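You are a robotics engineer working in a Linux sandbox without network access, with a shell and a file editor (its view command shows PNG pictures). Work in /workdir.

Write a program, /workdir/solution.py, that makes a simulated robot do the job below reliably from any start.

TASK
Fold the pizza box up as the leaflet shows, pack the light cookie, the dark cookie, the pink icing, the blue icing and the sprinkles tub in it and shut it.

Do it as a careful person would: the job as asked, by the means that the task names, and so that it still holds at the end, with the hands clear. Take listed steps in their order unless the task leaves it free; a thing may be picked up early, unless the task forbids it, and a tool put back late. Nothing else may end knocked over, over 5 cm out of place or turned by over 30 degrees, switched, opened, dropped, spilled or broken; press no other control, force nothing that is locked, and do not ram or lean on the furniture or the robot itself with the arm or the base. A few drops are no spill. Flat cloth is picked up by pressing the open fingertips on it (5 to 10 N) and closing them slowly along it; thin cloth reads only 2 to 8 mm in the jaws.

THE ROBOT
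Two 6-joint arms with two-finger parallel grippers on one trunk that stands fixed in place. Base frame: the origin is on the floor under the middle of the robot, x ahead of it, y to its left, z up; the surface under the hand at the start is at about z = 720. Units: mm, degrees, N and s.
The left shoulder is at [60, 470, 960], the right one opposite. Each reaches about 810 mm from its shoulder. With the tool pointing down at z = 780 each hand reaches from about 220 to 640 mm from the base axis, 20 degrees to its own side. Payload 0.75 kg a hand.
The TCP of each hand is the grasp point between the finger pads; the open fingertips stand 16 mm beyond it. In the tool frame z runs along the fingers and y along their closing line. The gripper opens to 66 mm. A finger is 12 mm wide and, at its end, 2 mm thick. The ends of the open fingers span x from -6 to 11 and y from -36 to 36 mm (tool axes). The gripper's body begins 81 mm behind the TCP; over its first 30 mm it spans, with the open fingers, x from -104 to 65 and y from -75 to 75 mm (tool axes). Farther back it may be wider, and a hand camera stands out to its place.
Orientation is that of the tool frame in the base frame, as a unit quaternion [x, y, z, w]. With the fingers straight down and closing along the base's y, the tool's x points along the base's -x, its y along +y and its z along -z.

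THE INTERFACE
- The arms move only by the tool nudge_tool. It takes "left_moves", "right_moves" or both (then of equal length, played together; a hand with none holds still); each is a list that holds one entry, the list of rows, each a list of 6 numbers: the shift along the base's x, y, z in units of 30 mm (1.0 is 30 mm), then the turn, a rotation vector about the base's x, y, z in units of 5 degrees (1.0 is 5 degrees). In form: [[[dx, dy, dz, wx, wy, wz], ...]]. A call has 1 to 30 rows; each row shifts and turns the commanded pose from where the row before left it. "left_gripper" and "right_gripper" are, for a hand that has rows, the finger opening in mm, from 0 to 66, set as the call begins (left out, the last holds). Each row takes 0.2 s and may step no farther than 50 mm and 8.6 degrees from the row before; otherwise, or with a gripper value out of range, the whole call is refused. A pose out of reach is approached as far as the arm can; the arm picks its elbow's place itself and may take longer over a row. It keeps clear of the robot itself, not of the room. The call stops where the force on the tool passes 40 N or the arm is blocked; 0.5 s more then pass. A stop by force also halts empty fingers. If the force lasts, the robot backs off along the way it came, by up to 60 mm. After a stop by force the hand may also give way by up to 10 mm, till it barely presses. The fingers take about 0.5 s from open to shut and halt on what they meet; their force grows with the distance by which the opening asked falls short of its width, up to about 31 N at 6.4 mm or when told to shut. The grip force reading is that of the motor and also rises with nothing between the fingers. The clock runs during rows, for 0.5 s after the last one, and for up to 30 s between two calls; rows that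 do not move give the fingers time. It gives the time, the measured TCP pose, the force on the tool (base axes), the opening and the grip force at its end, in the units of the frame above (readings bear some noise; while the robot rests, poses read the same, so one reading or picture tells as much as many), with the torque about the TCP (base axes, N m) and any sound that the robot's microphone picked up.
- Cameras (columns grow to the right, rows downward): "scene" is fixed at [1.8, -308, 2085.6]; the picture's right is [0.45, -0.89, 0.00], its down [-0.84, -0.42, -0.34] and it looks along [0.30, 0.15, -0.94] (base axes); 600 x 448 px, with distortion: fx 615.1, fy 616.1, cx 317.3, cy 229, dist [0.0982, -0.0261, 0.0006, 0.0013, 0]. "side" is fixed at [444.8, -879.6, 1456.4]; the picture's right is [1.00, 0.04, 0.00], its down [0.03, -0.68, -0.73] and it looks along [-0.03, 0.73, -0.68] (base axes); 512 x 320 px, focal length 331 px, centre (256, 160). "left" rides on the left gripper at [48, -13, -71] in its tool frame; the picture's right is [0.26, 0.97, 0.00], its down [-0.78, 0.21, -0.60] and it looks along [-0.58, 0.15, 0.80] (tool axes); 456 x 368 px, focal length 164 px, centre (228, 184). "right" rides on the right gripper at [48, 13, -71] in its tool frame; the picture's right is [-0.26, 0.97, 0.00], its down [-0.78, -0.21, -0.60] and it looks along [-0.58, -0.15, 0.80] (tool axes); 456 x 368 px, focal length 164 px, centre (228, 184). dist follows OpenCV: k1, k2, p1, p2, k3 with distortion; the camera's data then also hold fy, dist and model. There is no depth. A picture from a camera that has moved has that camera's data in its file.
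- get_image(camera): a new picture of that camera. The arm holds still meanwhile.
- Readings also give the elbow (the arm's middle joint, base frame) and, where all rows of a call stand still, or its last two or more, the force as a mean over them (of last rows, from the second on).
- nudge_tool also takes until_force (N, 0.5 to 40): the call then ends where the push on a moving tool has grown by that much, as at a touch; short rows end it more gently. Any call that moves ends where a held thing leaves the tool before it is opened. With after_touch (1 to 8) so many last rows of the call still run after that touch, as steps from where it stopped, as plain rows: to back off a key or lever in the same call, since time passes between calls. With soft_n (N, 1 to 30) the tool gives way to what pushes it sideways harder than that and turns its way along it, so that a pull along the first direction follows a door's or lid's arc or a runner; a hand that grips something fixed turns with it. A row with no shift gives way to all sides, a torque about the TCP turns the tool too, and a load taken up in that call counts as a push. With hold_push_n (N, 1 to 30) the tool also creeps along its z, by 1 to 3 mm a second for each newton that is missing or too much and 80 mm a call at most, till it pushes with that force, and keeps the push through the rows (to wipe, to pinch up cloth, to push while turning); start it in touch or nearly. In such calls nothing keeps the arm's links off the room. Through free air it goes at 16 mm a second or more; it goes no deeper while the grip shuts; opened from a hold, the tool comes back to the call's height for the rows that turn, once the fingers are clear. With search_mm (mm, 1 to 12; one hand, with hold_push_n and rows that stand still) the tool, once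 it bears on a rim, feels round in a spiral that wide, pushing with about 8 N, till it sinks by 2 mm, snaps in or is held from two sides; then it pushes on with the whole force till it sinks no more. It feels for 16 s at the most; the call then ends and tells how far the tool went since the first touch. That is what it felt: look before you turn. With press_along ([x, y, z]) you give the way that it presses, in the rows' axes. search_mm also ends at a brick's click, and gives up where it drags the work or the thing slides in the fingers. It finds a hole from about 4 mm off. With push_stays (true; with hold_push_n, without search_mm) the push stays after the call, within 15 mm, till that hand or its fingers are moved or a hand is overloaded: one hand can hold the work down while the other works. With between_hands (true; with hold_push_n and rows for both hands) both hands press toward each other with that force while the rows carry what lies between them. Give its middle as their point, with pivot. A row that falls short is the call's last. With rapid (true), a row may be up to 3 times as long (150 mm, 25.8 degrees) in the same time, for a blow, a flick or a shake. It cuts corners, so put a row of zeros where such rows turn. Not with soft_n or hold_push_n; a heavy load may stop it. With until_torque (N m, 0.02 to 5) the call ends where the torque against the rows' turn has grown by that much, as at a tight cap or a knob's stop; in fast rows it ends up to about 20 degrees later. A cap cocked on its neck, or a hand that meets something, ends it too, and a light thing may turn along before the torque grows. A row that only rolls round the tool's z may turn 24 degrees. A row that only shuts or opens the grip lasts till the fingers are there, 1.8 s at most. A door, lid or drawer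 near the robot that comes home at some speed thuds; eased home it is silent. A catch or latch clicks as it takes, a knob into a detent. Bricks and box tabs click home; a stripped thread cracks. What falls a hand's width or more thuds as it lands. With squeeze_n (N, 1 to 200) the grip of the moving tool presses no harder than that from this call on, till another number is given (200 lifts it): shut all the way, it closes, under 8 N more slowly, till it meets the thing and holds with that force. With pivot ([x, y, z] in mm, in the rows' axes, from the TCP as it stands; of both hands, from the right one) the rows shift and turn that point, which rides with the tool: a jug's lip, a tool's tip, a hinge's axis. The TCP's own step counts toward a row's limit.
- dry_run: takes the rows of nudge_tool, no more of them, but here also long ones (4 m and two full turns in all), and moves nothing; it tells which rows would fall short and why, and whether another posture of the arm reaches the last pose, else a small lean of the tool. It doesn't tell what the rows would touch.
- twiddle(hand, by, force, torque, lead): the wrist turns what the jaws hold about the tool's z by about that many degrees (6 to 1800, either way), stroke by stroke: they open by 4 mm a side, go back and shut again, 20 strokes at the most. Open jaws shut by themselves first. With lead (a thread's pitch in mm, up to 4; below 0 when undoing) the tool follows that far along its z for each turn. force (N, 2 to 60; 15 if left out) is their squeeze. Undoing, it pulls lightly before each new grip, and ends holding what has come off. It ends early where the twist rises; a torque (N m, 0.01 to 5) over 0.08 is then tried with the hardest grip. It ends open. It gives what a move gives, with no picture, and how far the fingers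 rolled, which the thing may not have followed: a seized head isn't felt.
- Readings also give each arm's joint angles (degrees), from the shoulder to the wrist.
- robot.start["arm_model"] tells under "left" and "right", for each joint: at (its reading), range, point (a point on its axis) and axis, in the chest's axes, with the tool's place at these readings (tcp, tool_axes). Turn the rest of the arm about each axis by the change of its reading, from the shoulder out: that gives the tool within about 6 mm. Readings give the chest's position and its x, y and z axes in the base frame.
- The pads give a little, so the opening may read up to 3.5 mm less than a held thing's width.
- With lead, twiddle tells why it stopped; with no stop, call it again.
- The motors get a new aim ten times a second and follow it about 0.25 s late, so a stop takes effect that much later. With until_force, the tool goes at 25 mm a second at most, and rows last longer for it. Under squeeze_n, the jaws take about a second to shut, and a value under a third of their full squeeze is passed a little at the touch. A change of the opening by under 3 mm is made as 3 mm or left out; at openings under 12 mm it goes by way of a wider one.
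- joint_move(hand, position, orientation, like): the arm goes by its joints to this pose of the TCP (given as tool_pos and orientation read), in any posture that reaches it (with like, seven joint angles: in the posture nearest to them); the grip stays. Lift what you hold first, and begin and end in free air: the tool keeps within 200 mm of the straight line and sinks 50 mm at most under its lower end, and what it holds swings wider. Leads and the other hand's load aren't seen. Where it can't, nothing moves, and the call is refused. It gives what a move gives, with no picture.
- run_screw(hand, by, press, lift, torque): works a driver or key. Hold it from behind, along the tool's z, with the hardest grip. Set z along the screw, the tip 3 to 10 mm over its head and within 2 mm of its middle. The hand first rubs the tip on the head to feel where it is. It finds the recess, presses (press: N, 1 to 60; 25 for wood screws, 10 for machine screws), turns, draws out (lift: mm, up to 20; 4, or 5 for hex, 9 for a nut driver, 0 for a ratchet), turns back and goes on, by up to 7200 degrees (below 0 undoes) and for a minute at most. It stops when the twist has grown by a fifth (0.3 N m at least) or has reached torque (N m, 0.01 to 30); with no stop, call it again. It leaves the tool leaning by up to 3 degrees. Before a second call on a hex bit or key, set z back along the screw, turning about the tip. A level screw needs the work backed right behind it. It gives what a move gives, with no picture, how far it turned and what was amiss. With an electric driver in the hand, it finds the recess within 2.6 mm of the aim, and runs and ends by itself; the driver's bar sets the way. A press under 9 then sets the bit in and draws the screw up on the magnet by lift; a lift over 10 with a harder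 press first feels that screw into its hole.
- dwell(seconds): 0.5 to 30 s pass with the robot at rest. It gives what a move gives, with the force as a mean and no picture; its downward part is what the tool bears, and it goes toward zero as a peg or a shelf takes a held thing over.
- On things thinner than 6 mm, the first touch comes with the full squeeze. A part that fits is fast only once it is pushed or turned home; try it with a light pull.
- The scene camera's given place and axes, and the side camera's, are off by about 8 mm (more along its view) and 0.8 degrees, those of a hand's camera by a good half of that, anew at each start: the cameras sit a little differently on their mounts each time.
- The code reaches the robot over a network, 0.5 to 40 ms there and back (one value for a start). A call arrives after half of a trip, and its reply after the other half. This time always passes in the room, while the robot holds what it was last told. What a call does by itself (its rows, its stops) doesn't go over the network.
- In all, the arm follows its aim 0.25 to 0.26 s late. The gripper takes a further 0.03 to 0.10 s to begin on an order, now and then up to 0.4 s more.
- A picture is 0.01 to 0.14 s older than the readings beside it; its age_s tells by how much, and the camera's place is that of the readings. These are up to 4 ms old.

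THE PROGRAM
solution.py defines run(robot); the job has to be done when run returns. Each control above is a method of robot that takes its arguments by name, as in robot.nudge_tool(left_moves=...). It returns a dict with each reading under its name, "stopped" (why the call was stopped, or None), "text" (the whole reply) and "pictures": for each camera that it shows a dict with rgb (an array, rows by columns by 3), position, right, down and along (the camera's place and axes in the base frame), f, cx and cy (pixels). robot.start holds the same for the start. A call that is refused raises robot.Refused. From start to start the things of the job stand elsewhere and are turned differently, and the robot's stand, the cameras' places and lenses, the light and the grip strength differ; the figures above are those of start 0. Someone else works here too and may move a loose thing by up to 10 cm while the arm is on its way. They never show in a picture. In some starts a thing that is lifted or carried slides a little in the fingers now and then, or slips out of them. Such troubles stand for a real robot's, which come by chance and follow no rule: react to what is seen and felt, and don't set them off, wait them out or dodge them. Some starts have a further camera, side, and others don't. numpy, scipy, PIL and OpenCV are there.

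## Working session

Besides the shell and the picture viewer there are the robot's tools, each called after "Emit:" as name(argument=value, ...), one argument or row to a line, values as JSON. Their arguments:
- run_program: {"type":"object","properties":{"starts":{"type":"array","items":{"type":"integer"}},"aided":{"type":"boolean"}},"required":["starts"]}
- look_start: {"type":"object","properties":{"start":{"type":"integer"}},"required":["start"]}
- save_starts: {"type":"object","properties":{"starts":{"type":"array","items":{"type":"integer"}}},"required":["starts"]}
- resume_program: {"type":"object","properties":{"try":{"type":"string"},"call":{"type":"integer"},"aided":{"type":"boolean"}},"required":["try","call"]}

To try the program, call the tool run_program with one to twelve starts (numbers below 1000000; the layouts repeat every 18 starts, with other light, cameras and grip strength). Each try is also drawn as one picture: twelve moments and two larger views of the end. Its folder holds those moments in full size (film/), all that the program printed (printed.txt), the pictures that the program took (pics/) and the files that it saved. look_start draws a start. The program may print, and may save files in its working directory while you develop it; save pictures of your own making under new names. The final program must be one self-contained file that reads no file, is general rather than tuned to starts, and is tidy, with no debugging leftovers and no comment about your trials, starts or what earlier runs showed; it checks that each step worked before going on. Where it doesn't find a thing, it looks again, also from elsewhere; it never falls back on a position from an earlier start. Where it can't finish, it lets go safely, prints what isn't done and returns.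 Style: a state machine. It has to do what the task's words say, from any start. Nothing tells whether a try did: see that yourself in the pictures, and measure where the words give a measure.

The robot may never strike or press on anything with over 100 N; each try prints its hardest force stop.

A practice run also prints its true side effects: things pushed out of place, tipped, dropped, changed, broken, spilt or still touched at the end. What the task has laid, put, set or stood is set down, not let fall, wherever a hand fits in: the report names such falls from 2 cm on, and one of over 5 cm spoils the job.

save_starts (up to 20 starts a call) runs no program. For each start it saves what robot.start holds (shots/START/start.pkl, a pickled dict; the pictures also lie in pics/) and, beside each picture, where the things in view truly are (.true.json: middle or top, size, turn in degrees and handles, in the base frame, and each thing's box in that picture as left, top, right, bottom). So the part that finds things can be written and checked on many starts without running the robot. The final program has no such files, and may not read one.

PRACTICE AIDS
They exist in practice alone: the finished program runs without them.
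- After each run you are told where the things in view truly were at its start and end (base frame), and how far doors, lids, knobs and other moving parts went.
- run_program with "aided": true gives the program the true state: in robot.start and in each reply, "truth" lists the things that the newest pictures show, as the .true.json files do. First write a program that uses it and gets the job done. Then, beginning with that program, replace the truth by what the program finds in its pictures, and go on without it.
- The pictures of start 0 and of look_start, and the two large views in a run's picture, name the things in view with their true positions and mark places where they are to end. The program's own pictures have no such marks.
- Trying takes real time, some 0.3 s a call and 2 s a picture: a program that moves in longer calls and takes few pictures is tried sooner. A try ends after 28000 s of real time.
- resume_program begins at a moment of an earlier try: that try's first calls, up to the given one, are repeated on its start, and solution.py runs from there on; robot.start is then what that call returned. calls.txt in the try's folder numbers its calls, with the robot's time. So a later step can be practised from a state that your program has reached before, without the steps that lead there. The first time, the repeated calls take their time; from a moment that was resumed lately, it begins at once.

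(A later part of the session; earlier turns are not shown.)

View /workdir/tmp/a.png

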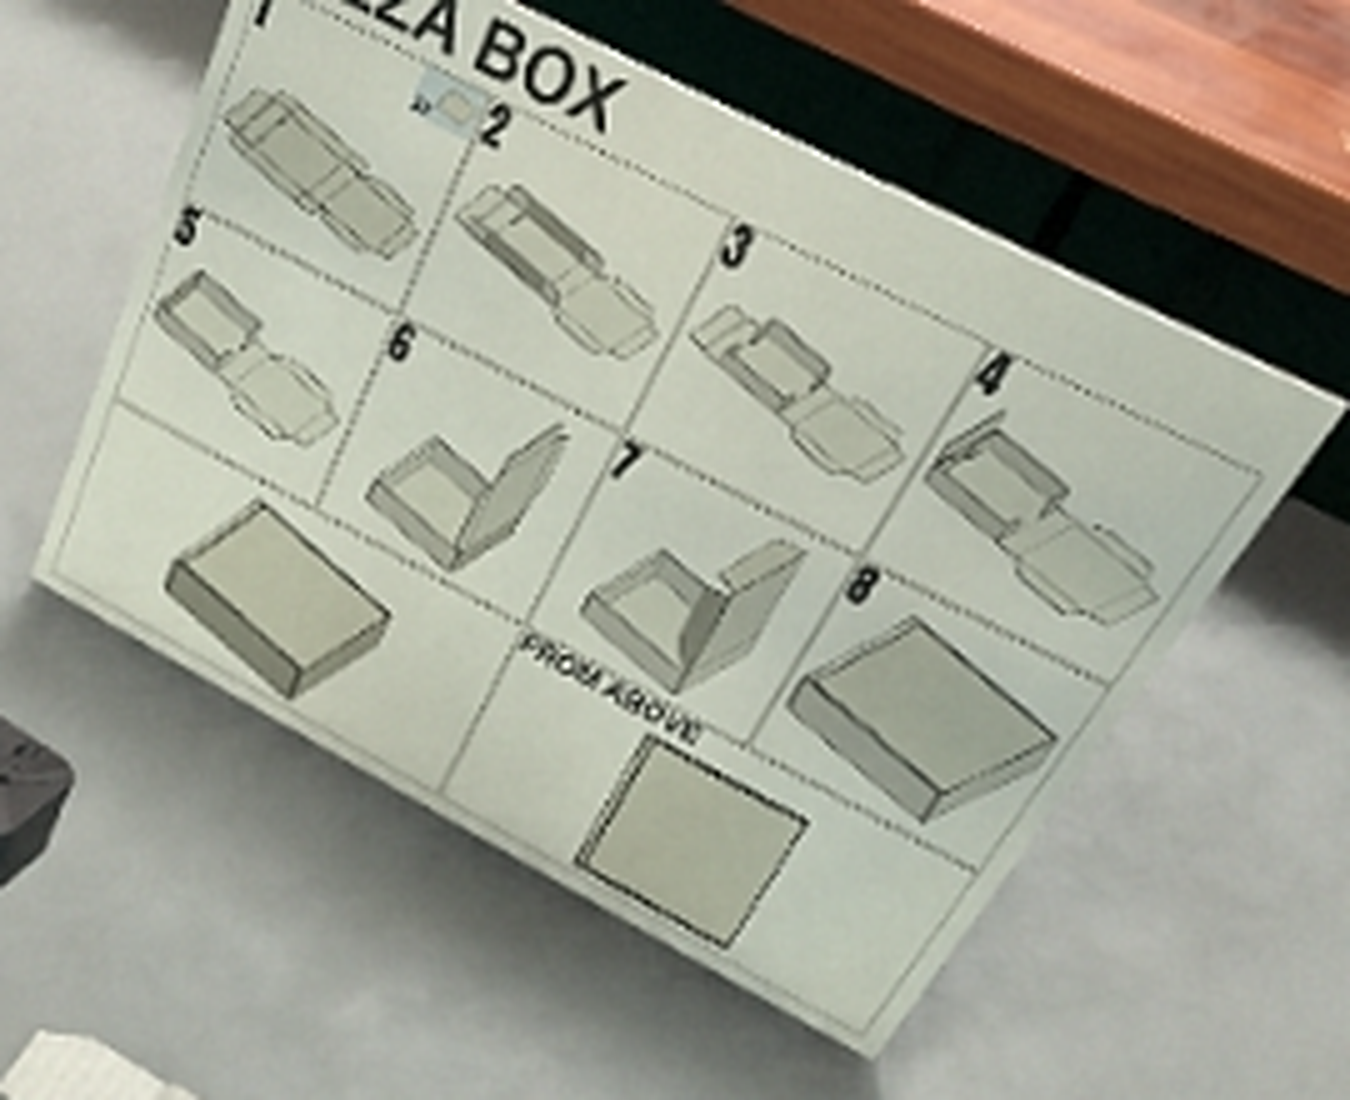

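View /workdir/tmp/b.png

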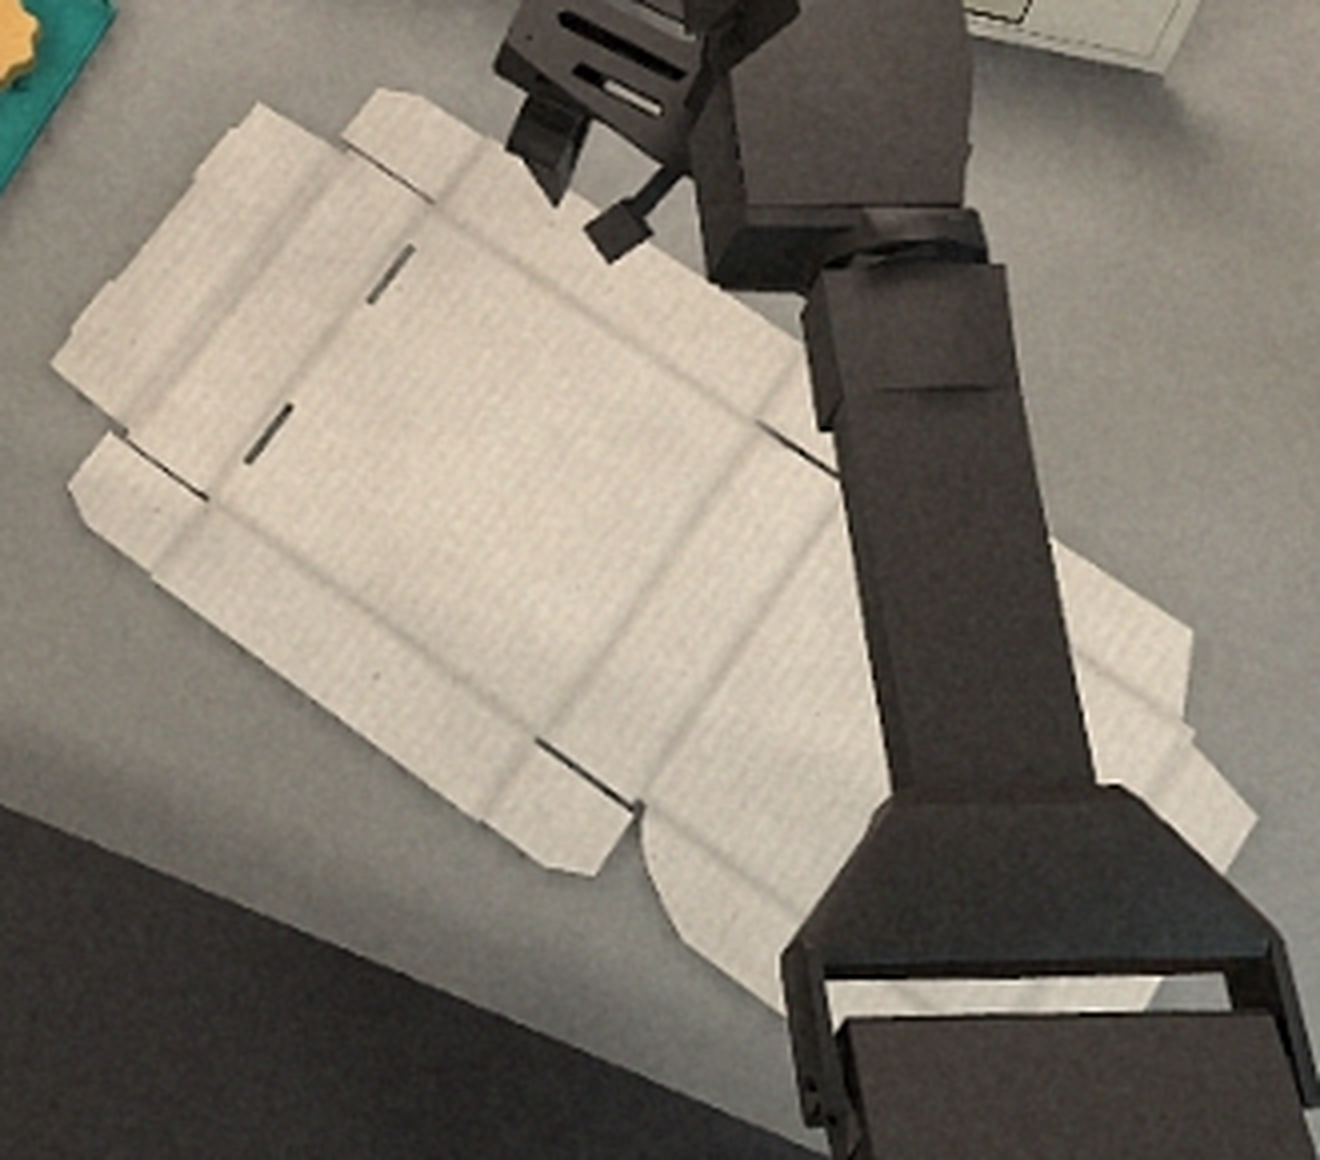

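```bash
cd /workdir; cat > tmp/tab.py <<'E'
import json,pickle,glob,numpy as np
allnames={}
np.set_printoptions(suppress=True,precision=1)
for i in range(18):
    T={}
    for f in glob.glob(f'shots/{i}/pics/*.true.json'):
        for t in json.load(open(f))['things']: T[t['name']]=t
    d=pickle.load(open(f'shots/{i}/start.pkl','rb'))
    b=T['pizza box']
    tr=[t for n,t in T.items() if 'tray' in n]
    print(i,'box',b['centre'],b['size'],b['yaw'],'tray',[(t['name'],t['centre'],t['yaw']) for t in tr],d['pictures']['scene']['position'],d['pictures']['scene']['f'])
    print('    ',[(n,T[n]['centre']) for n in ['light cookie','sprinkles tub'] if n in T], d['left_tool_pos'],d['right_tool_pos'])
    a=np.radians(b['yaw']); R=np.array([[np.cos(a),-np.sin(a),0],[np.sin(a),np.cos(a),0],[0,0,1]]); c=np.array(b['centre'])
    for n,t in T.items():
        if 'pivot' in t:
            allnames.setdefault(n,[]).append(np.r_[R.T@(np.array(t['centre'])-c),R.T@(np.array(t['pivot'])-c),R.T@np.array(t['axis']),R.T@(np.array(t.get('handles',[c])[0])-c),t['shut_open'],t['now']])
        elif n=='pizza box inside': allnames.setdefault(n,[]).append(R.T@(np.array(t['top'])-c))
        else: allnames.setdefault(n,[])
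for n,v in allnames.items(): print(n,len(v),np.mean(v,0) if v else '')
E
python3 tmp/tab.py
```

```text
0 box [364.0, -161.0, 721.0] [183.0, 193.0, 3.0] 161.0 tray [('teal party tray', [415.0, 155.0, 725.0], -90.0)] [   1.8 -308.  2085.6] 615.1
     [('light cookie', [333.0, 193.0, 732.0]), ('sprinkles tub', [503.0, 155.0, 735.0])] [352.3, 226.0, 1019.7] [333.6, -118.1, 1032.8]
1 box [375.0, -152.0, 721.0] [183.0, 193.0, 3.0] 146.0 tray [('teal party tray', [415.0, 171.0, 725.0], -92.0)] [ 243.1 -287.8 1792.5] 439.3
     [('light cookie', [334.0, 212.0, 732.0]), ('sprinkles tub', [503.0, 168.0, 735.0])] [438.5, 278.4, 1017.7] [284.3, -56.4, 1041.0]
2 box [408.0, -250.0, 721.0] [183.0, 193.0, 3.0] 148.0 tray [('teal party tray', [412.0, 59.0, 725.0], -86.0)] [ 224.  -372.7 1743.5] 440.8
     [('light cookie', [328.0, 92.0, 732.0]), ('sprinkles tub', [500.0, 65.0, 735.0])] [338.0, 104.5, 983.2] [364.7, -204.2, 1009.6]
3 box [413.0, -246.0, 721.0] [183.0, 193.0, 3.0] 165.0 tray [('teal party tray', [448.0, 111.0, 725.0], 82.0)] [ 144.1 -255.6 1742.4] 541.4
     [('light cookie', [524.0, 62.0, 732.0]), ('sprinkles tub', [361.0, 123.0, 735.0])] [323.6, 144.0, 1013.2] [454.1, -275.8, 989.0]
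4 box [411.0, -230.0, 721.0] [183.0, 193.0, 3.0] 166.0 tray [('teal party tray', [362.0, 96.0, 725.0], -94.0)] [ 179.2 -280.7 1786.8] 501.7
     [('light cookie', [283.0, 139.0, 732.0]), ('sprinkles tub', [450.0, 90.0, 735.0])] [327.1, 135.8, 1039.4] [331.1, -125.7, 1020.5]
5 box [317.0, -239.0, 721.0] [183.0, 193.0, 3.0] -147.0 tray [] [ 226.8 -148.3 1776.1] 416.9
     [('light cookie', [415.0, 145.0, 732.0]), ('sprinkles tub', [564.0, 55.0, 735.0])] [275.4, 91.8, 1053.8] [381.8, -169.1, 974.4]
6 box [516.0, -304.0, 721.0] [183.0, 193.0, 3.0] -171.0 tray [] [  76.  -401.9 2312.7] 615.1
     [('light cookie', [567.0, 25.0, 732.0]), ('sprinkles tub', [393.0, 35.0, 735.0])] [362.0, 669.2, 973.2] [361.4, -210.5, 1000.4]
7 box [494.0, -320.0, 721.0] [183.0, 193.0, 3.0] -154.0 tray [('teal party tray', [415.0, 55.0, 725.0], -90.0)] [ 200.  -242.6 1815.8] 567.8
     [('light cookie', [333.0, 93.0, 732.0]), ('sprinkles tub', [503.0, 55.0, 735.0])] [343.0, 86.6, 980.5] [395.3, -281.8, 1001.1]
8 box [401.0, -181.0, 721.0] [183.0, 193.0, 3.0] 153.0 tray [('teal party tray', [365.0, 167.0, 725.0], -95.0)] [ 186.5 -347.3 1794.4] 429.3
     [('light cookie', [287.0, 213.0, 732.0]), ('sprinkles tub', [452.0, 159.0, 735.0])] [324.4, 143.1, 1021.2] [338.4, -104.3, 987.0]
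9 box [454.0, -261.0, 721.0] [183.0, 193.0, 3.0] 170.0 tray [('teal party tray', [365.0, 105.0, 725.0], -90.0)] [  19.3 -303.2 2116.6] 615.1
     [('light cookie', [283.0, 143.0, 732.0]), ('sprinkles tub', [453.0, 105.0, 735.0])] [397.7, 129.0, 956.9] [369.2, -196.1, 977.1]
10 box [393.0, -168.0, 721.0] [183.0, 193.0, 3.0] -165.0 tray [('teal party tray', [383.0, 139.0, 725.0], 88.0)] [ 258.1 -180.7 1789.9] 539.4
     [('light cookie', [464.0, 98.0, 732.0]), ('sprinkles tub', [295.0, 142.0, 735.0])] [403.9, 210.8, 1012.2] [378.9, -176.9, 968.1]
11 box [306.0, -295.0, 721.0] [183.0, 193.0, 3.0] 175.0 tray [('teal party tray', [365.0, 55.0, 725.0], -90.0)] [  73.4 -381.5 2104.9] 557.7
     [('light cookie', [283.0, 93.0, 732.0]), ('sprinkles tub', [453.0, 55.0, 735.0])] [350.1, 52.7, 962.0] [379.5, -311.1, 981.5]
12 box [442.0, -243.0, 721.0] [183.0, 193.0, 3.0] 148.0 tray [('teal party tray', [466.0, 105.0, 725.0], -100.0)] [ 293.2 -179.3 1787.5] 468.4
     [('light cookie', [392.0, 157.0, 732.0]), ('sprinkles tub', [553.0, 89.0, 735.0])] [327.5, 133.9, 994.9] [322.8, -145.4, 1047.9]
13 box [358.0, -161.0, 721.0] [183.0, 193.0, 3.0] -180.0 tray [('teal party tray', [412.0, 215.0, 725.0], -92.0)] [ 103.  -240.9 1727. ] 523.7
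     [('light cookie', [331.0, 256.0, 732.0]), ('sprinkles tub', [500.0, 212.0, 735.0])] [351.9, 225.5, 1036.7] [286.9, -38.5, 1009.7]
14 box [443.0, -316.0, 721.0] [183.0, 193.0, 3.0] -171.0 tray [] [  80.7 -345.5 2134.6] 615.1
     [('light cookie', [367.0, 118.0, 732.0]), ('sprinkles tub', [522.0, 38.0, 735.0])] [336.9, 108.4, 1029.2] [397.3, -263.9, 966.7]
15 box [383.0, -336.0, 721.0] [183.0, 193.0, 3.0] 171.0 tray [('teal party tray', [416.0, 1.0, 725.0], -100.0)] [ 224.5  -70.4 1773.2] 426.3
     [('light cookie', [342.0, 52.0, 732.0]), ('sprinkles tub', [503.0, -14.0, 735.0])] [414.9, 51.3, 945.6] [344.1, -236.5, 989.0]
16 box [307.0, -263.0, 721.0] [183.0, 193.0, 3.0] 158.0 tray [('teal party tray', [360.0, 106.0, 725.0], -94.0)] [ 146.9 -453.4 1754.8] 411.4
     [('light cookie', [281.0, 150.0, 732.0]), ('sprinkles tub', [448.0, 100.0, 735.0])] [332.4, 122.0, 1025.0] [364.8, -203.9, 1022.8]
17 box [302.0, -185.0, 721.0] [183.0, 193.0, 3.0] -177.0 tray [('teal party tray', [419.0, 167.0, 725.0], -108.0)] [ 280.6 -254.9 1777.4] 456.4
     [('light cookie', [352.0, 228.0, 732.0]), ('sprinkles tub', [503.0, 140.0, 735.0])] [390.4, 252.8, 950.3] [282.8, -65.0, 1029.5]
pizza box 0 
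light cookie 0 
pizza box inside 18 [-0.   1.7  2. ]
dark cookie 0 
pink icing 0 
blue icing 0 
sprinkles tub 0 
teal party tray 0 
pizza box right side 18 [115.6   0.2   0.   91.5   0.1   0.    0.   -1.    0.    0.    0.    0.
  90.    0.    0. ]
pizza box front wall 18 [  -0.  -120.8    0.    -0.   -96.6    0.    -1.    -0.     0.     0.
    0.     0.    90.     0.     0. ]
pizza box right front ear 16 [ 115.5 -122.4    0.   116.1  -93.2    0.    -1.    -0.     0.   111.2
 -145.     0.    90.     0.     0. ]
pizza box wall top 18 [  -0.2 -148.2    0.    -0.  -144.7    0.    -1.    -0.     0.     0.
    0.     0.    90.     0.     0. ]
pizza box inner wall 16 [  -0.  -174.9    0.    -0.  -151.3    0.    -1.    -0.     0.     0.2
 -190.7    0.    90.     0.     0. ]
pizza box back wall 16 [ -0.1 120.8   0.   -0.1  96.6   0.    1.    0.    0.    0.    0.    0.
  90.    0.    0. ]
pizza box left side 15 [-115.7    0.1    0.   -91.7   -0.     0.    -0.     1.     0.     0.
    0.     0.    90.     0.     0. ]
pizza box right back ear 13 [115.4 120.2   0.  116.2  93.4   0.    1.    0.    0.  111.1 140.7   0.
  90.    0.    0. ]
pizza box left back ear 4 [-115.1  121.     0.  -116.1   94.     0.     1.    -0.     0.  -105.5
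  141.3    0.    90.     0.     0. ]
pizza box left front ear 11 [-115.3 -122.5    0.  -116.1  -93.5    0.    -1.    -0.     0.  -105.6
 -145.4    0.    90.     0.     0. ]
lighting board 0 
pizza box right lid wing 1 [106.1 239.7   0.   86.6 236.9   0.    0.   -1.    0.  119.5 250.4   0.
  90.    0.    0. ]
```

```bash
cd /workdir; python3 -c "
from PIL import Image
W=Image.new('RGB',(1824,736+640))
W.paste(Image.open('shots/0/pics/000_left.png').resize((912,736),Image.LANCZOS),(0,0))
W.paste(Image.open('shots/0/pics/000_right.png').resize((912,736),Image.LANCZOS),(912,0))
W.paste(Image.open('shots/0/pics/000_side.png').resize((912,570),Image.LANCZOS),(0,736))
W.paste(Image.open('shots/7/pics/000_side.png').resize((912,570),Image.LANCZOS),(912,736))
W.save('tmp/a.png')
ims=[Image.open(f'shots/{i}/pics/000_side.png') for i in range(18)]
W=Image.new('RGB',(512*4,320*5))
for j in range(18):
    W.paste(ims[j],((j%4)*512,(j//4)*320))
W.save('tmp/b.png')
"; grep -h -o '{"name": "lighting board[^}]*}' shots/*/pics/*.true.json | head; grep -h -o '{"name": "pizza box right lid wing[^}]*}' shots/*/pics/*.true.json | head -2
```

```text
{"name": "lighting board", "centre": [585.0, 565.0, 767.0], "size": [660.0, 290.0, 94.0], "yaw": -180.0, "tilt": 0, "foot_top_z": [720.0, 814.0], "box": [5, 0, 263, 286]}
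{"name": "lighting board", "centre": [585.0, 565.0, 767.0], "size": [660.0, 290.0, 94.0], "yaw": -180.0, "tilt": 0, "foot_top_z": [720.0, 814.0]}
{"name": "lighting board", "centre": [585.0, 565.0, 767.0], "size": [660.0, 290.0, 94.0], "yaw": -180.0, "tilt": 0, "foot_top_z": [720.0, 814.0], "box": [-5, 14, 157, 250]}
{"name": "lighting board", "centre": [585.0, 565.0, 767.0], "size": [660.0, 290.0, 94.0], "yaw": -180.0, "tilt": 0, "foot_top_z": [720.0, 814.0], "box": [57, 152, 219, 320]}
{"name": "pizza box right lid wing", "centre": [225.0, -390.0, 721.0], "handles": [[208.0, -392.0, 721.0]], "moves": "turns", "axis": [0.53, 0.85, 0.0], "pivot": [243.0, -398.0, 721.0], "now": 0.0, "shut_open": [90.0, 0.0]}
{"name": "pizza box right lid wing", "centre": [225.0, -390.0, 721.0], "handles": [[208.0, -392.0, 721.0]], "moves": "turns", "axis": [0.53, 0.85, 0.0], "pivot": [243.0, -398.0, 721.0], "now": 0.0, "shut_open": [90.0, 0.0], "box": [46, 30, 141, 88]}
```

View /workdir/tmp/a.png

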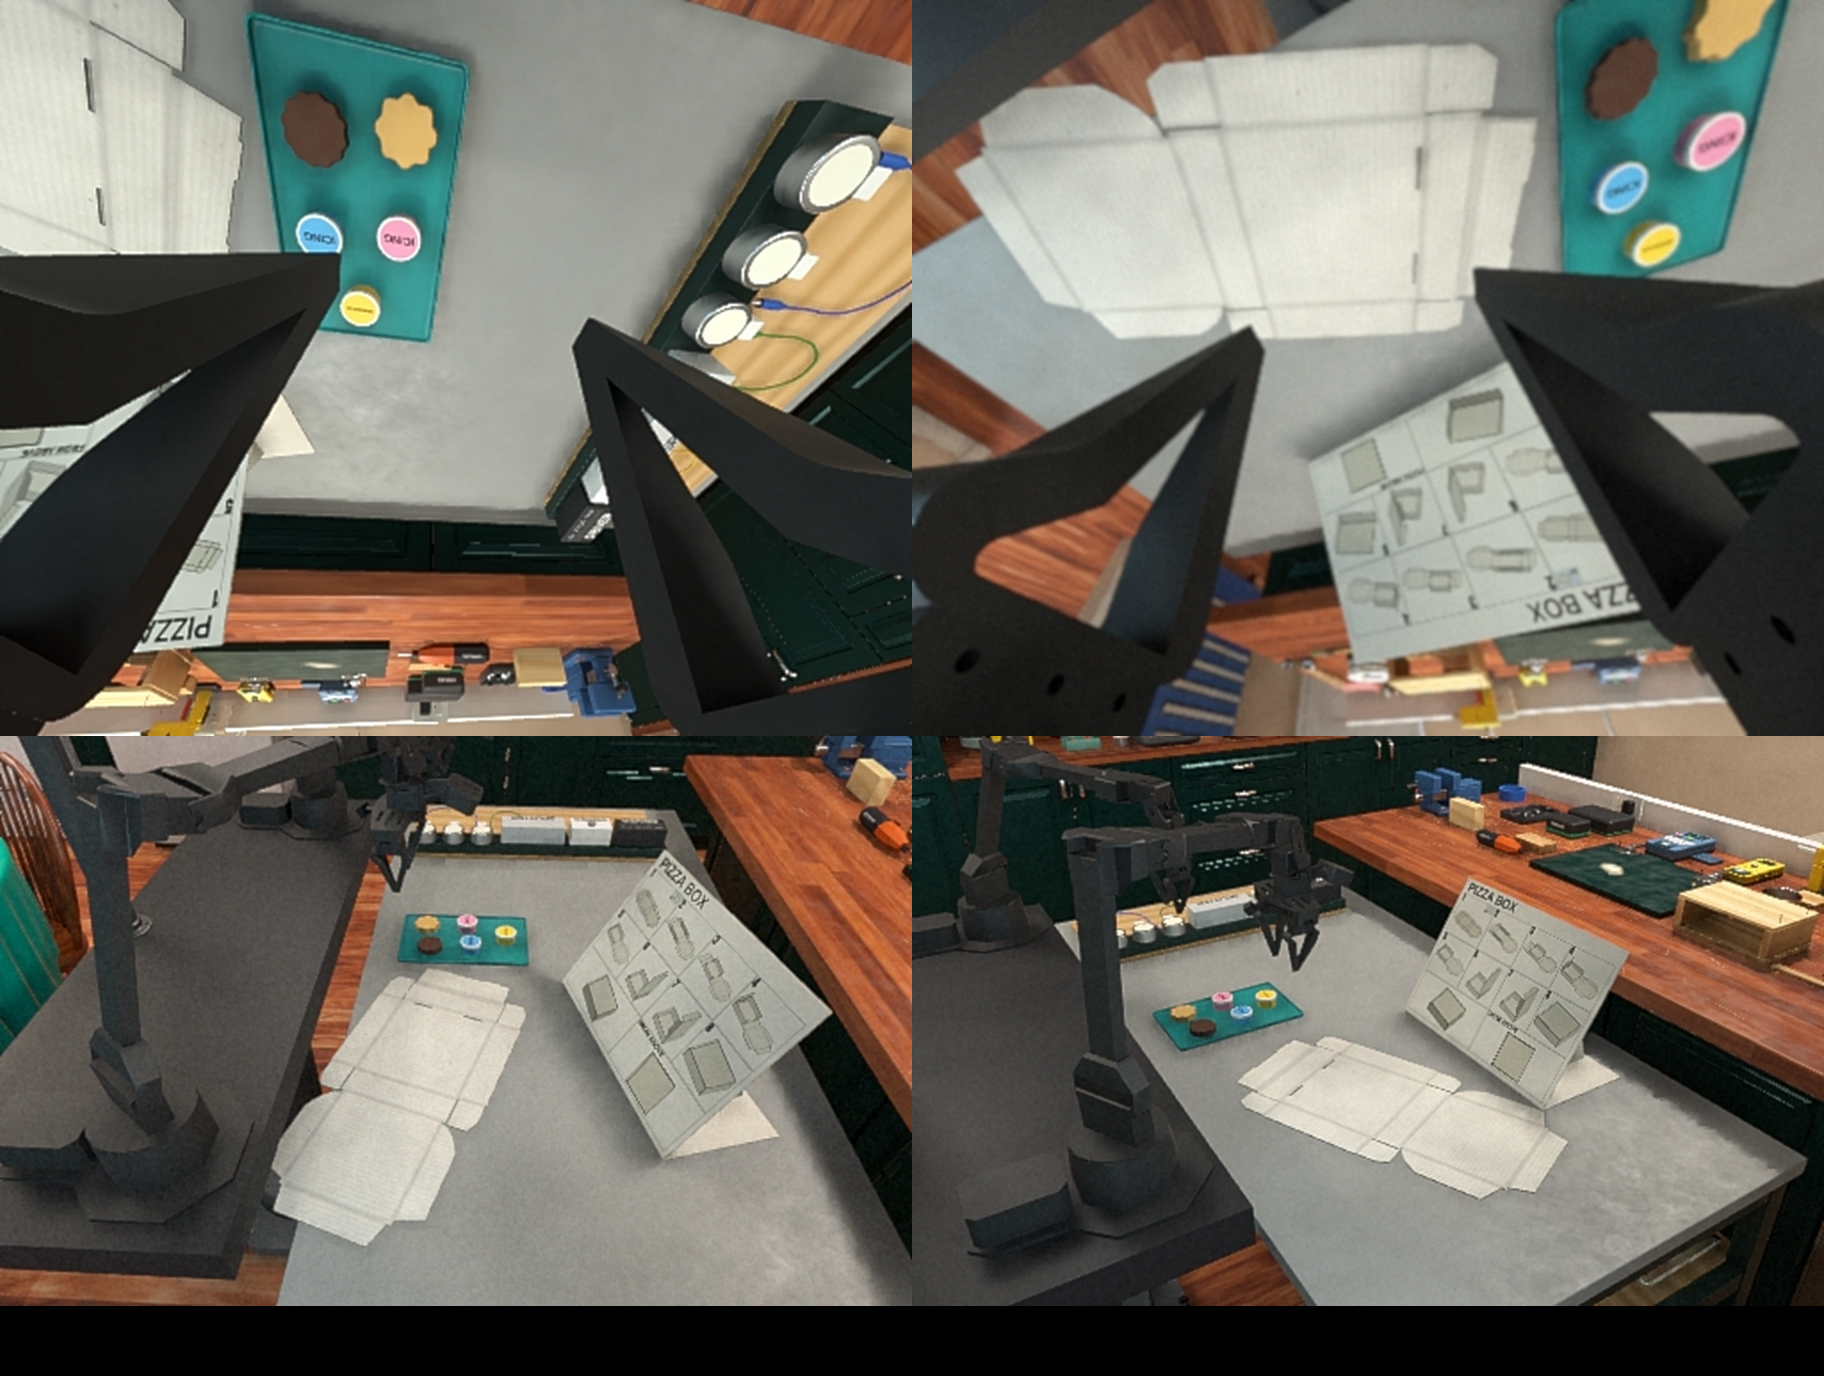

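View /workdir/tmp/b.png

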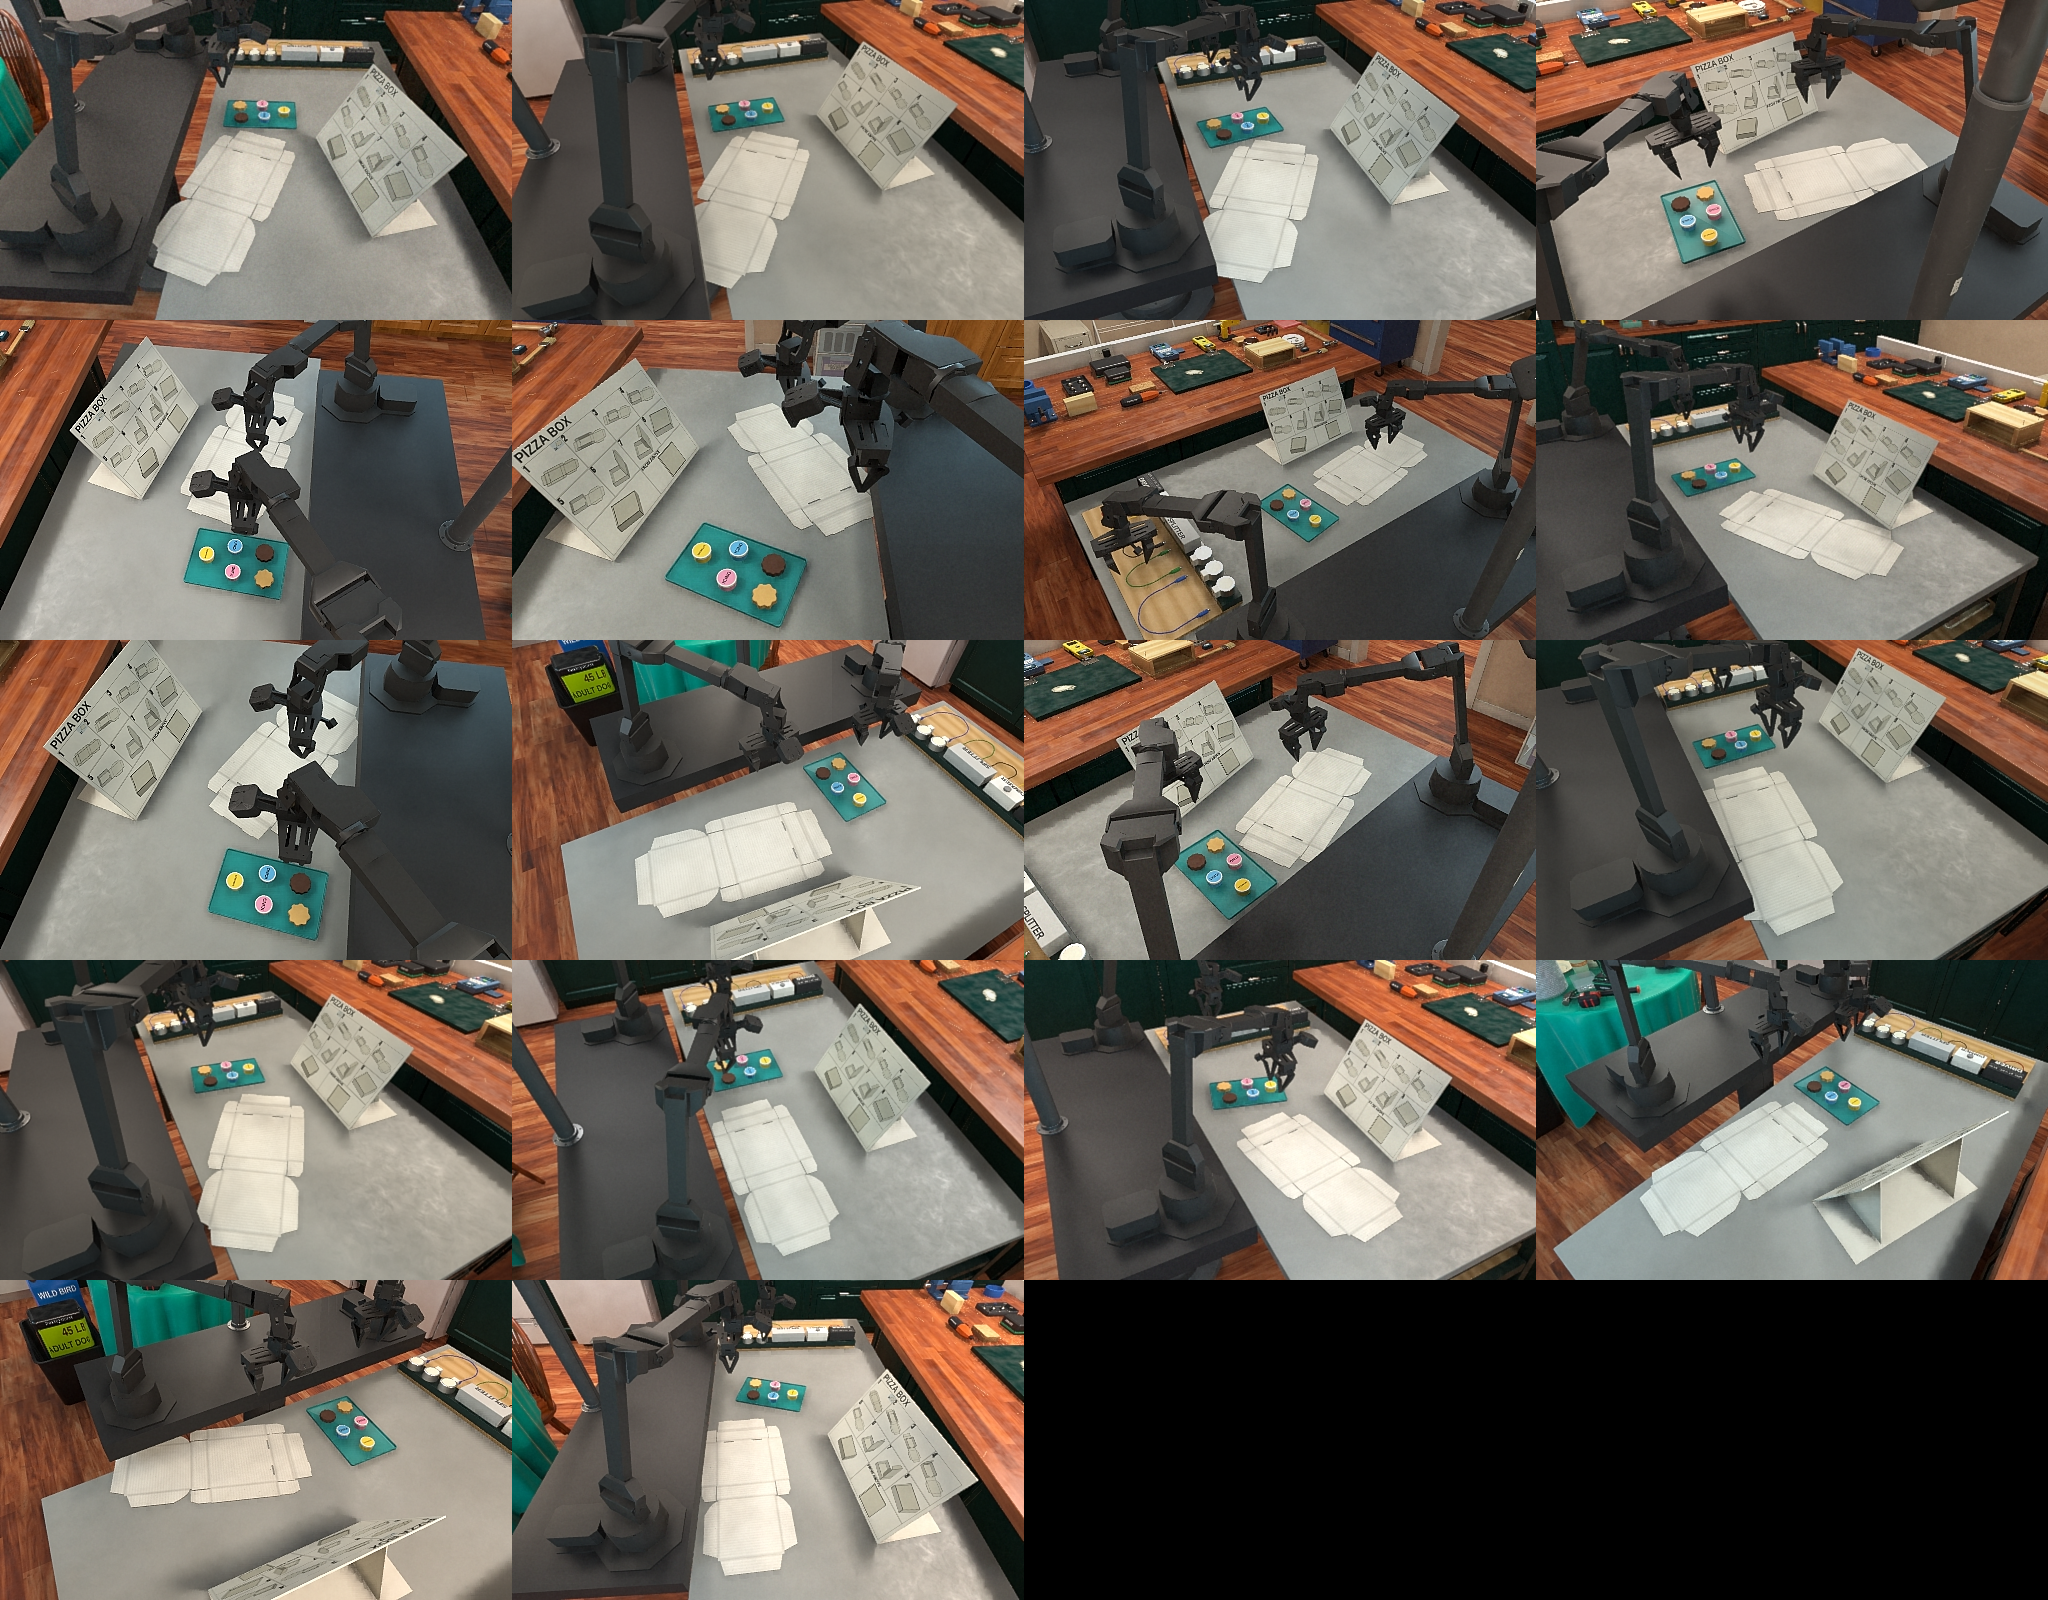

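```bash
mkdir -p /workdir/dev && cd /workdir && cat > dev/base0.py <<'E'
import numpy as np, pickle, time
from scipy.spatial.transform import Rotation as Rot
np.set_printoptions(suppress=True, precision=1, linewidth=200)
def rv(v): return Rot.from_rotvec(np.radians(v)).as_matrix()
DOWN = np.diag([-1., 1., -1.])
class Bot:
    def __init__(s, robot):
        s.r = robot; s.last = robot.start; s.log = []
        s.cmd = {h: s.meas(h) for h in ('left', 'right')}
    def meas(s, h):
        return np.array(s.last[h + '_tool_pos'], float), Rot.from_quat(s.last[h + '_orientation']).as_matrix()
    def rows(s, h, p, R, n):
        p0, R0 = s.cmd[h]
        w = np.degrees(Rot.from_matrix(R @ R0.T).as_rotvec())
        return [list(np.r_[(np.array(p) - p0) / 30 / n, w / 5 / n])] * n
    def move(s, step=30, **kw):
        tg = {h: kw.pop(h) for h in ('left', 'right') if h in kw}
        n = 1
        for h, (p, R) in tg.items():
            p0, R0 = s.cmd[h]
            n = max(n, int(np.ceil(np.linalg.norm(p - p0) / step)), int(np.ceil(np.degrees(Rot.from_matrix(R @ R0.T).magnitude()) / 7)))
        n = min(n, 30)
        for h, (p, R) in tg.items():
            kw[h + '_moves'] = [s.rows(h, p, R, n)]
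            s.cmd[h] = (np.array(p, float), R)
        s.last = s.r.nudge_tool(**kw)
        for h in tg:
            p, R = s.meas(h)
            print(h, 'cmd', s.cmd[h][0], 'err', p - s.cmd[h][0], np.degrees(Rot.from_matrix(R @ s.cmd[h][1].T).as_rotvec()), 'F', s.last[h + '_ft_force'], 'q', s.last[h + '_joint angles'], s.last['stopped'], s.last['clock'])
        return s.last
    def pic(s, cam):
        r = s.r.get_image(camera=cam); s.log.append(r); return r
E
cat dev/base0.py > solution.py; cat >> solution.py <<'E'
def run(robot):
    import os
    print(os.getcwd(), os.listdir('.'))
    print([a for a in dir(robot) if not a.startswith('_')])
    b = Bot(robot)
    r = b.move(left=([350, 330, 1020], DOWN), right=([420, -620, 1020], DOWN))
    print(r['text']); print(list(r.keys()), list(r['pictures']))
    r = b.pic('scene'); print(r['text']); print(list(r.keys()), list(r['pictures']))
    b.pic('side')
    for k in range(2):
        r = b.move(left=b.cmd['left'], right=b.cmd['right'])
    b.move(right=([300, -330, 950], DOWN)); b.pic('right')
    b.move(right=([340, -160, 900], DOWN)); b.pic('right')
    b.move(right=([560, -200, 930], rv([0, -20, 0]) @ DOWN)); b.pic('right')
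    b.move(right=([400, -100, 900], DOWN), left=([400, 150, 900], rv([0, 0, -90]) @ DOWN)); b.pic('right'); b.pic('left');b.pic('side')
    b.move(right=([400, -100, 900], DOWN), left=([400, 40, 900], rv([0, 0, -90]) @ DOWN),right_gripper=0); b.pic('right'); b.pic('left');b.pic('side')
    b.move(right=([400, -100, 900], rv([0, 0, 90]) @DOWN),left=b.cmd['left'],left_gripper=0); b.pic('right'); b.pic('left');b.pic('side')
    r = robot.dry_run(right_moves=[[[10,0,-5,0,0,0],[10,0,0,0,0,0]]]); print(r)
    pickle.dump(b.log, open('log.pkl', 'wb'))
E
```

```text
(no output)
```

Emit:
run_program(
  starts=[0],
  aided=true,
)

```text
start 0: the program ran to its end; ended at 21 s after 24 calls; force stops 1, the hardest at 40 N; side effects: none; picture: runs/002_start0/film.png
truly, at the start (base frame, mm): pizza box middle [364.0, -161.0, 721.0], turned 161.0 degrees; light cookie middle [333.0, 193.0, 732.0], turned -90.0 degrees; pizza box inside top [363.0, -163.0, 723.0], turned 161.0 degrees; dark cookie middle [345.0, 117.0, 732.0], turned -70.0 degrees; pink icing middle [420.0, 193.0, 735.0], turned -90.0 degrees; blue icing middle [430.0, 117.0, 735.0], turned -90.0 degrees; sprinkles tub middle [503.0, 155.0, 735.0], turned -90.0 degrees; teal party tray middle [415.0, 155.0, 725.0], turned -90.0 degrees; pizza box right side middle [255.0, -124.0, 721.0], turned to 0.0 degrees (shut 90.0, open 0.0); pizza box front wall middle [403.0, -47.0, 721.0], turned to -0.0 degrees (shut 90.0, open 0.0); pizza box right front ear middle [294.0, -8.0, 721.0], turned to -0.0 degrees (shut 90.0, open 0.0); pizza box wall top middle [412.0, -21.0, 721.0], turned to -0.0 degrees (shut 90.0, open 0.0); pizza box inner wall middle [420.0, 4.0, 721.0], turned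 to 0.0 degrees (shut 90.0, open 0.0); pizza box back wall middle [325.0, -276.0, 721.0], turned to -0.0 degrees (shut 90.0, open 0.0); pizza box left side middle [474.0, -199.0, 721.0], turned to 0.0 degrees (shut 90.0, open 0.0); pizza box right back ear middle [216.0, -238.0, 721.0], turned to 0.0 degrees (shut 90.0, open 0.0)
truly, at the end (base frame, mm): pizza box middle [364.0, -161.0, 721.0], turned 161.0 degrees; light cookie middle [333.0, 193.0, 732.0], turned -90.0 degrees; pizza box inside top [363.0, -163.0, 723.0], turned 161.0 degrees; dark cookie middle [345.0, 117.0, 732.0], turned -70.0 degrees; pink icing middle [420.0, 193.0, 735.0], turned -90.0 degrees; blue icing middle [430.0, 117.0, 735.0], turned -90.0 degrees; sprinkles tub middle [503.0, 155.0, 735.0], turned -90.0 degrees; pizza box inner wall middle [420.0, 4.0, 721.0], turned to 0.0 degrees (shut 90.0, open 0.0); pizza box wall top middle [412.0, -21.0, 721.0], turned to -0.0 degrees (shut 90.0, open 0.0); teal party tray middle [415.0, 155.0, 725.0], turned -90.0 degrees; pizza box front wall middle [403.0, -47.0, 721.0], turned to -0.0 degrees (shut 90.0, open 0.0); pizza box left side middle [474.0, -199.0, 721.0], turned to 0.0 degrees (shut 90.0, open 0.0); pizza box left front ear middle [513.0, -83.0, 721.0], turned to -0.0 degrees (shut 90.0, open 0.0); pizza box right front ear middle [294.0, -8.0, 721.0], turned to -0.0 degrees (shut 90.0, open 0.0); pizza box right side middle [255.0, -124.0, 721.0], turned to 0.0 degrees (shut 90.0, open 0.0); pizza box back wall middle [325.0, -276.0, 721.0], turned to -0.0 degrees (shut 90.0, open 0.0)
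truly, parts that move: pizza box right side turns from 90 (shut) to 0 (open) degrees: 0 at the start, 0 to 0 on the way, 0 at the end; pizza box front wall turns from 90 (shut) to 0 (open) degrees: -0 at the start, -0 to -0 on the way, -0 at the end; pizza box right front ear turns from 90 (shut) to 0 (open) degrees: -0 at the start, -0 to -0 on the way, -0 at the end; pizza box wall top turns from 90 (shut) to 0 (open) degrees: -0 at the start, -0 to -0 on the way, -0 at the end; pizza box inner wall turns from 90 (shut) to 0 (open) degrees: 0 at the start, 0 to 0 on the way, 0 at the end; pizza box back wall turns from 90 (shut) to 0 (open) degrees: -0 at the start, -0 to -0 on the way, -0 at the end; pizza box left side turns from 90 (shut) to 0 (open) degrees: 0 at the start, 0 to 0 on the way, 0 at the end; pizza box right back ear turns from 90 (shut) to 0 (open) degrees: 0 at the start, 0 to 0 on the way, 0 at the end
.0], 'size': [54.0, 54.0, 16.0], 'yaw': -90.0, 'tilt': 0, 'foot_top_z': [724.0, 740.0]}, {'name': 'pizza box inside', 'top': [363.0, -163.0, 723.0], 'size': [156.0, 156.0], 'yaw': 161.0}, {'name': 'dark cookie', 'centre': [345.0, 117.0, 732.0], 'size': [54.0, 54.0, 16.0], 'yaw': -70.0, 'tilt': 0, 'foot_top_z': [724.0, 740.0]}, {'name': 'pink icing', 'centre': [420.0, 193.0, 735.0], 'size': [42.0, 42.0, 23.0], 'yaw': -90.0, 'tilt': 0, 'foot_top_z': [724.0, 747.0]}, {'name': 'blue icing', 'centre': [430.0, 117.0, 735.0], 'size': [42.0, 42.0, 23.0], 'yaw': -90.0, 'tilt': 0, 'foot_top_z': [724.0, 747.0]}, {'name': 'sprinkles tub', 'centre': [503.0, 155.0, 735.0], 'size': [42.0, 42.0, 23.0], 'yaw': -90.0, 'tilt': 0, 'foot_top_z': [724.0, 747.0]}, {'name': 'pizza box inner wall', 'centre': [420.0, 4.0, 721.0], 'handles': [[425.0, 19.0, 721.0]], 'moves': 'turns',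 'axis': [0.95, -0.32, 0.0], 'pivot': [413.0, -18.0, 721.0], 'now': 0.0, 'shut_open': [90.0, 0.0]}, {'name': 'pizza box wall top', 'centre': [412.0, -21.0, 721.0], 'moves': 'turns', 'axis': [0.95, -0.32, 0.0], 'pivot': [411.0, -24.0, 721.0], 'now': -0.0, 'shut_open': [90.0, 0.0]}, {'name': 'teal party tray', 'centre': [415.0, 155.0, 725.0], 'size': [170.0, 270.0, 10.0], 'yaw': -90.0, 'tilt': 0, 'foot_top_z': [720.0, 730.0]}, {'name': 'pizza box front wall', 'centre': [403.0, -47.0, 721.0], 'moves': 'turns', 'axis': [0.95, -0.32, 0.0], 'pivot': [395.0, -70.0, 721.0], 'now': -0.0, 'shut_open': [90.0, 0.0]}, {'name': 'pizza box left side', 'centre': [474.0, -199.0, 721.0], 'moves': 'turns', 'axis': [-0.32, -0.95, 0.0], 'pivot': [451.0, -191.0, 721.0], 'now': 0.0, 'shut_open': [90.0, 0.0]}, {'name': 'pizza box left front ear', 'centre': [513.0, -83.0, 721.0], 'handles': [[511.0, -58.0, 721.0]], 'moves': 'turns', 'axis': [0.95, -0.32, 0.0], 'pivot': [504.0, -111.0, 721.0], 'now': -0.0, 'shut_open': [90.0, 0.0]}, {'name': 'pizza box right front ear', 'centre': [294.0, -8.0, 721.0], 'handles': [[305.0, 12.0, 721.0]], 'moves': 'turns', 'axis': [0.95, -0.32, 0.0], 'pivot': [284.0, -36.0, 721.0], 'now': -0.0, 'shut_open': [90.0, 0.0]}, {'name': 'pizza box right side', 'centre': [255.0, -124.0, 721.0], 'moves': 'turns', 'axis': [0.32, 0.95, 0.0], 'pivot': [277.0, -132.0, 721.0], 'now': 0.0, 'shut_open': [90.0, 0.0]}, {'name': 'pizza box back wall', 'centre': [325.0, -276.0, 721.0], 'moves': 'turns', 'axis': [-0.95, 0.32, 0.0], 'pivot': [333.0, -253.0, 721.0], 'now': -0.0, 'shut_open': [90.0, 0.0]}], 'pictures': {}}
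```

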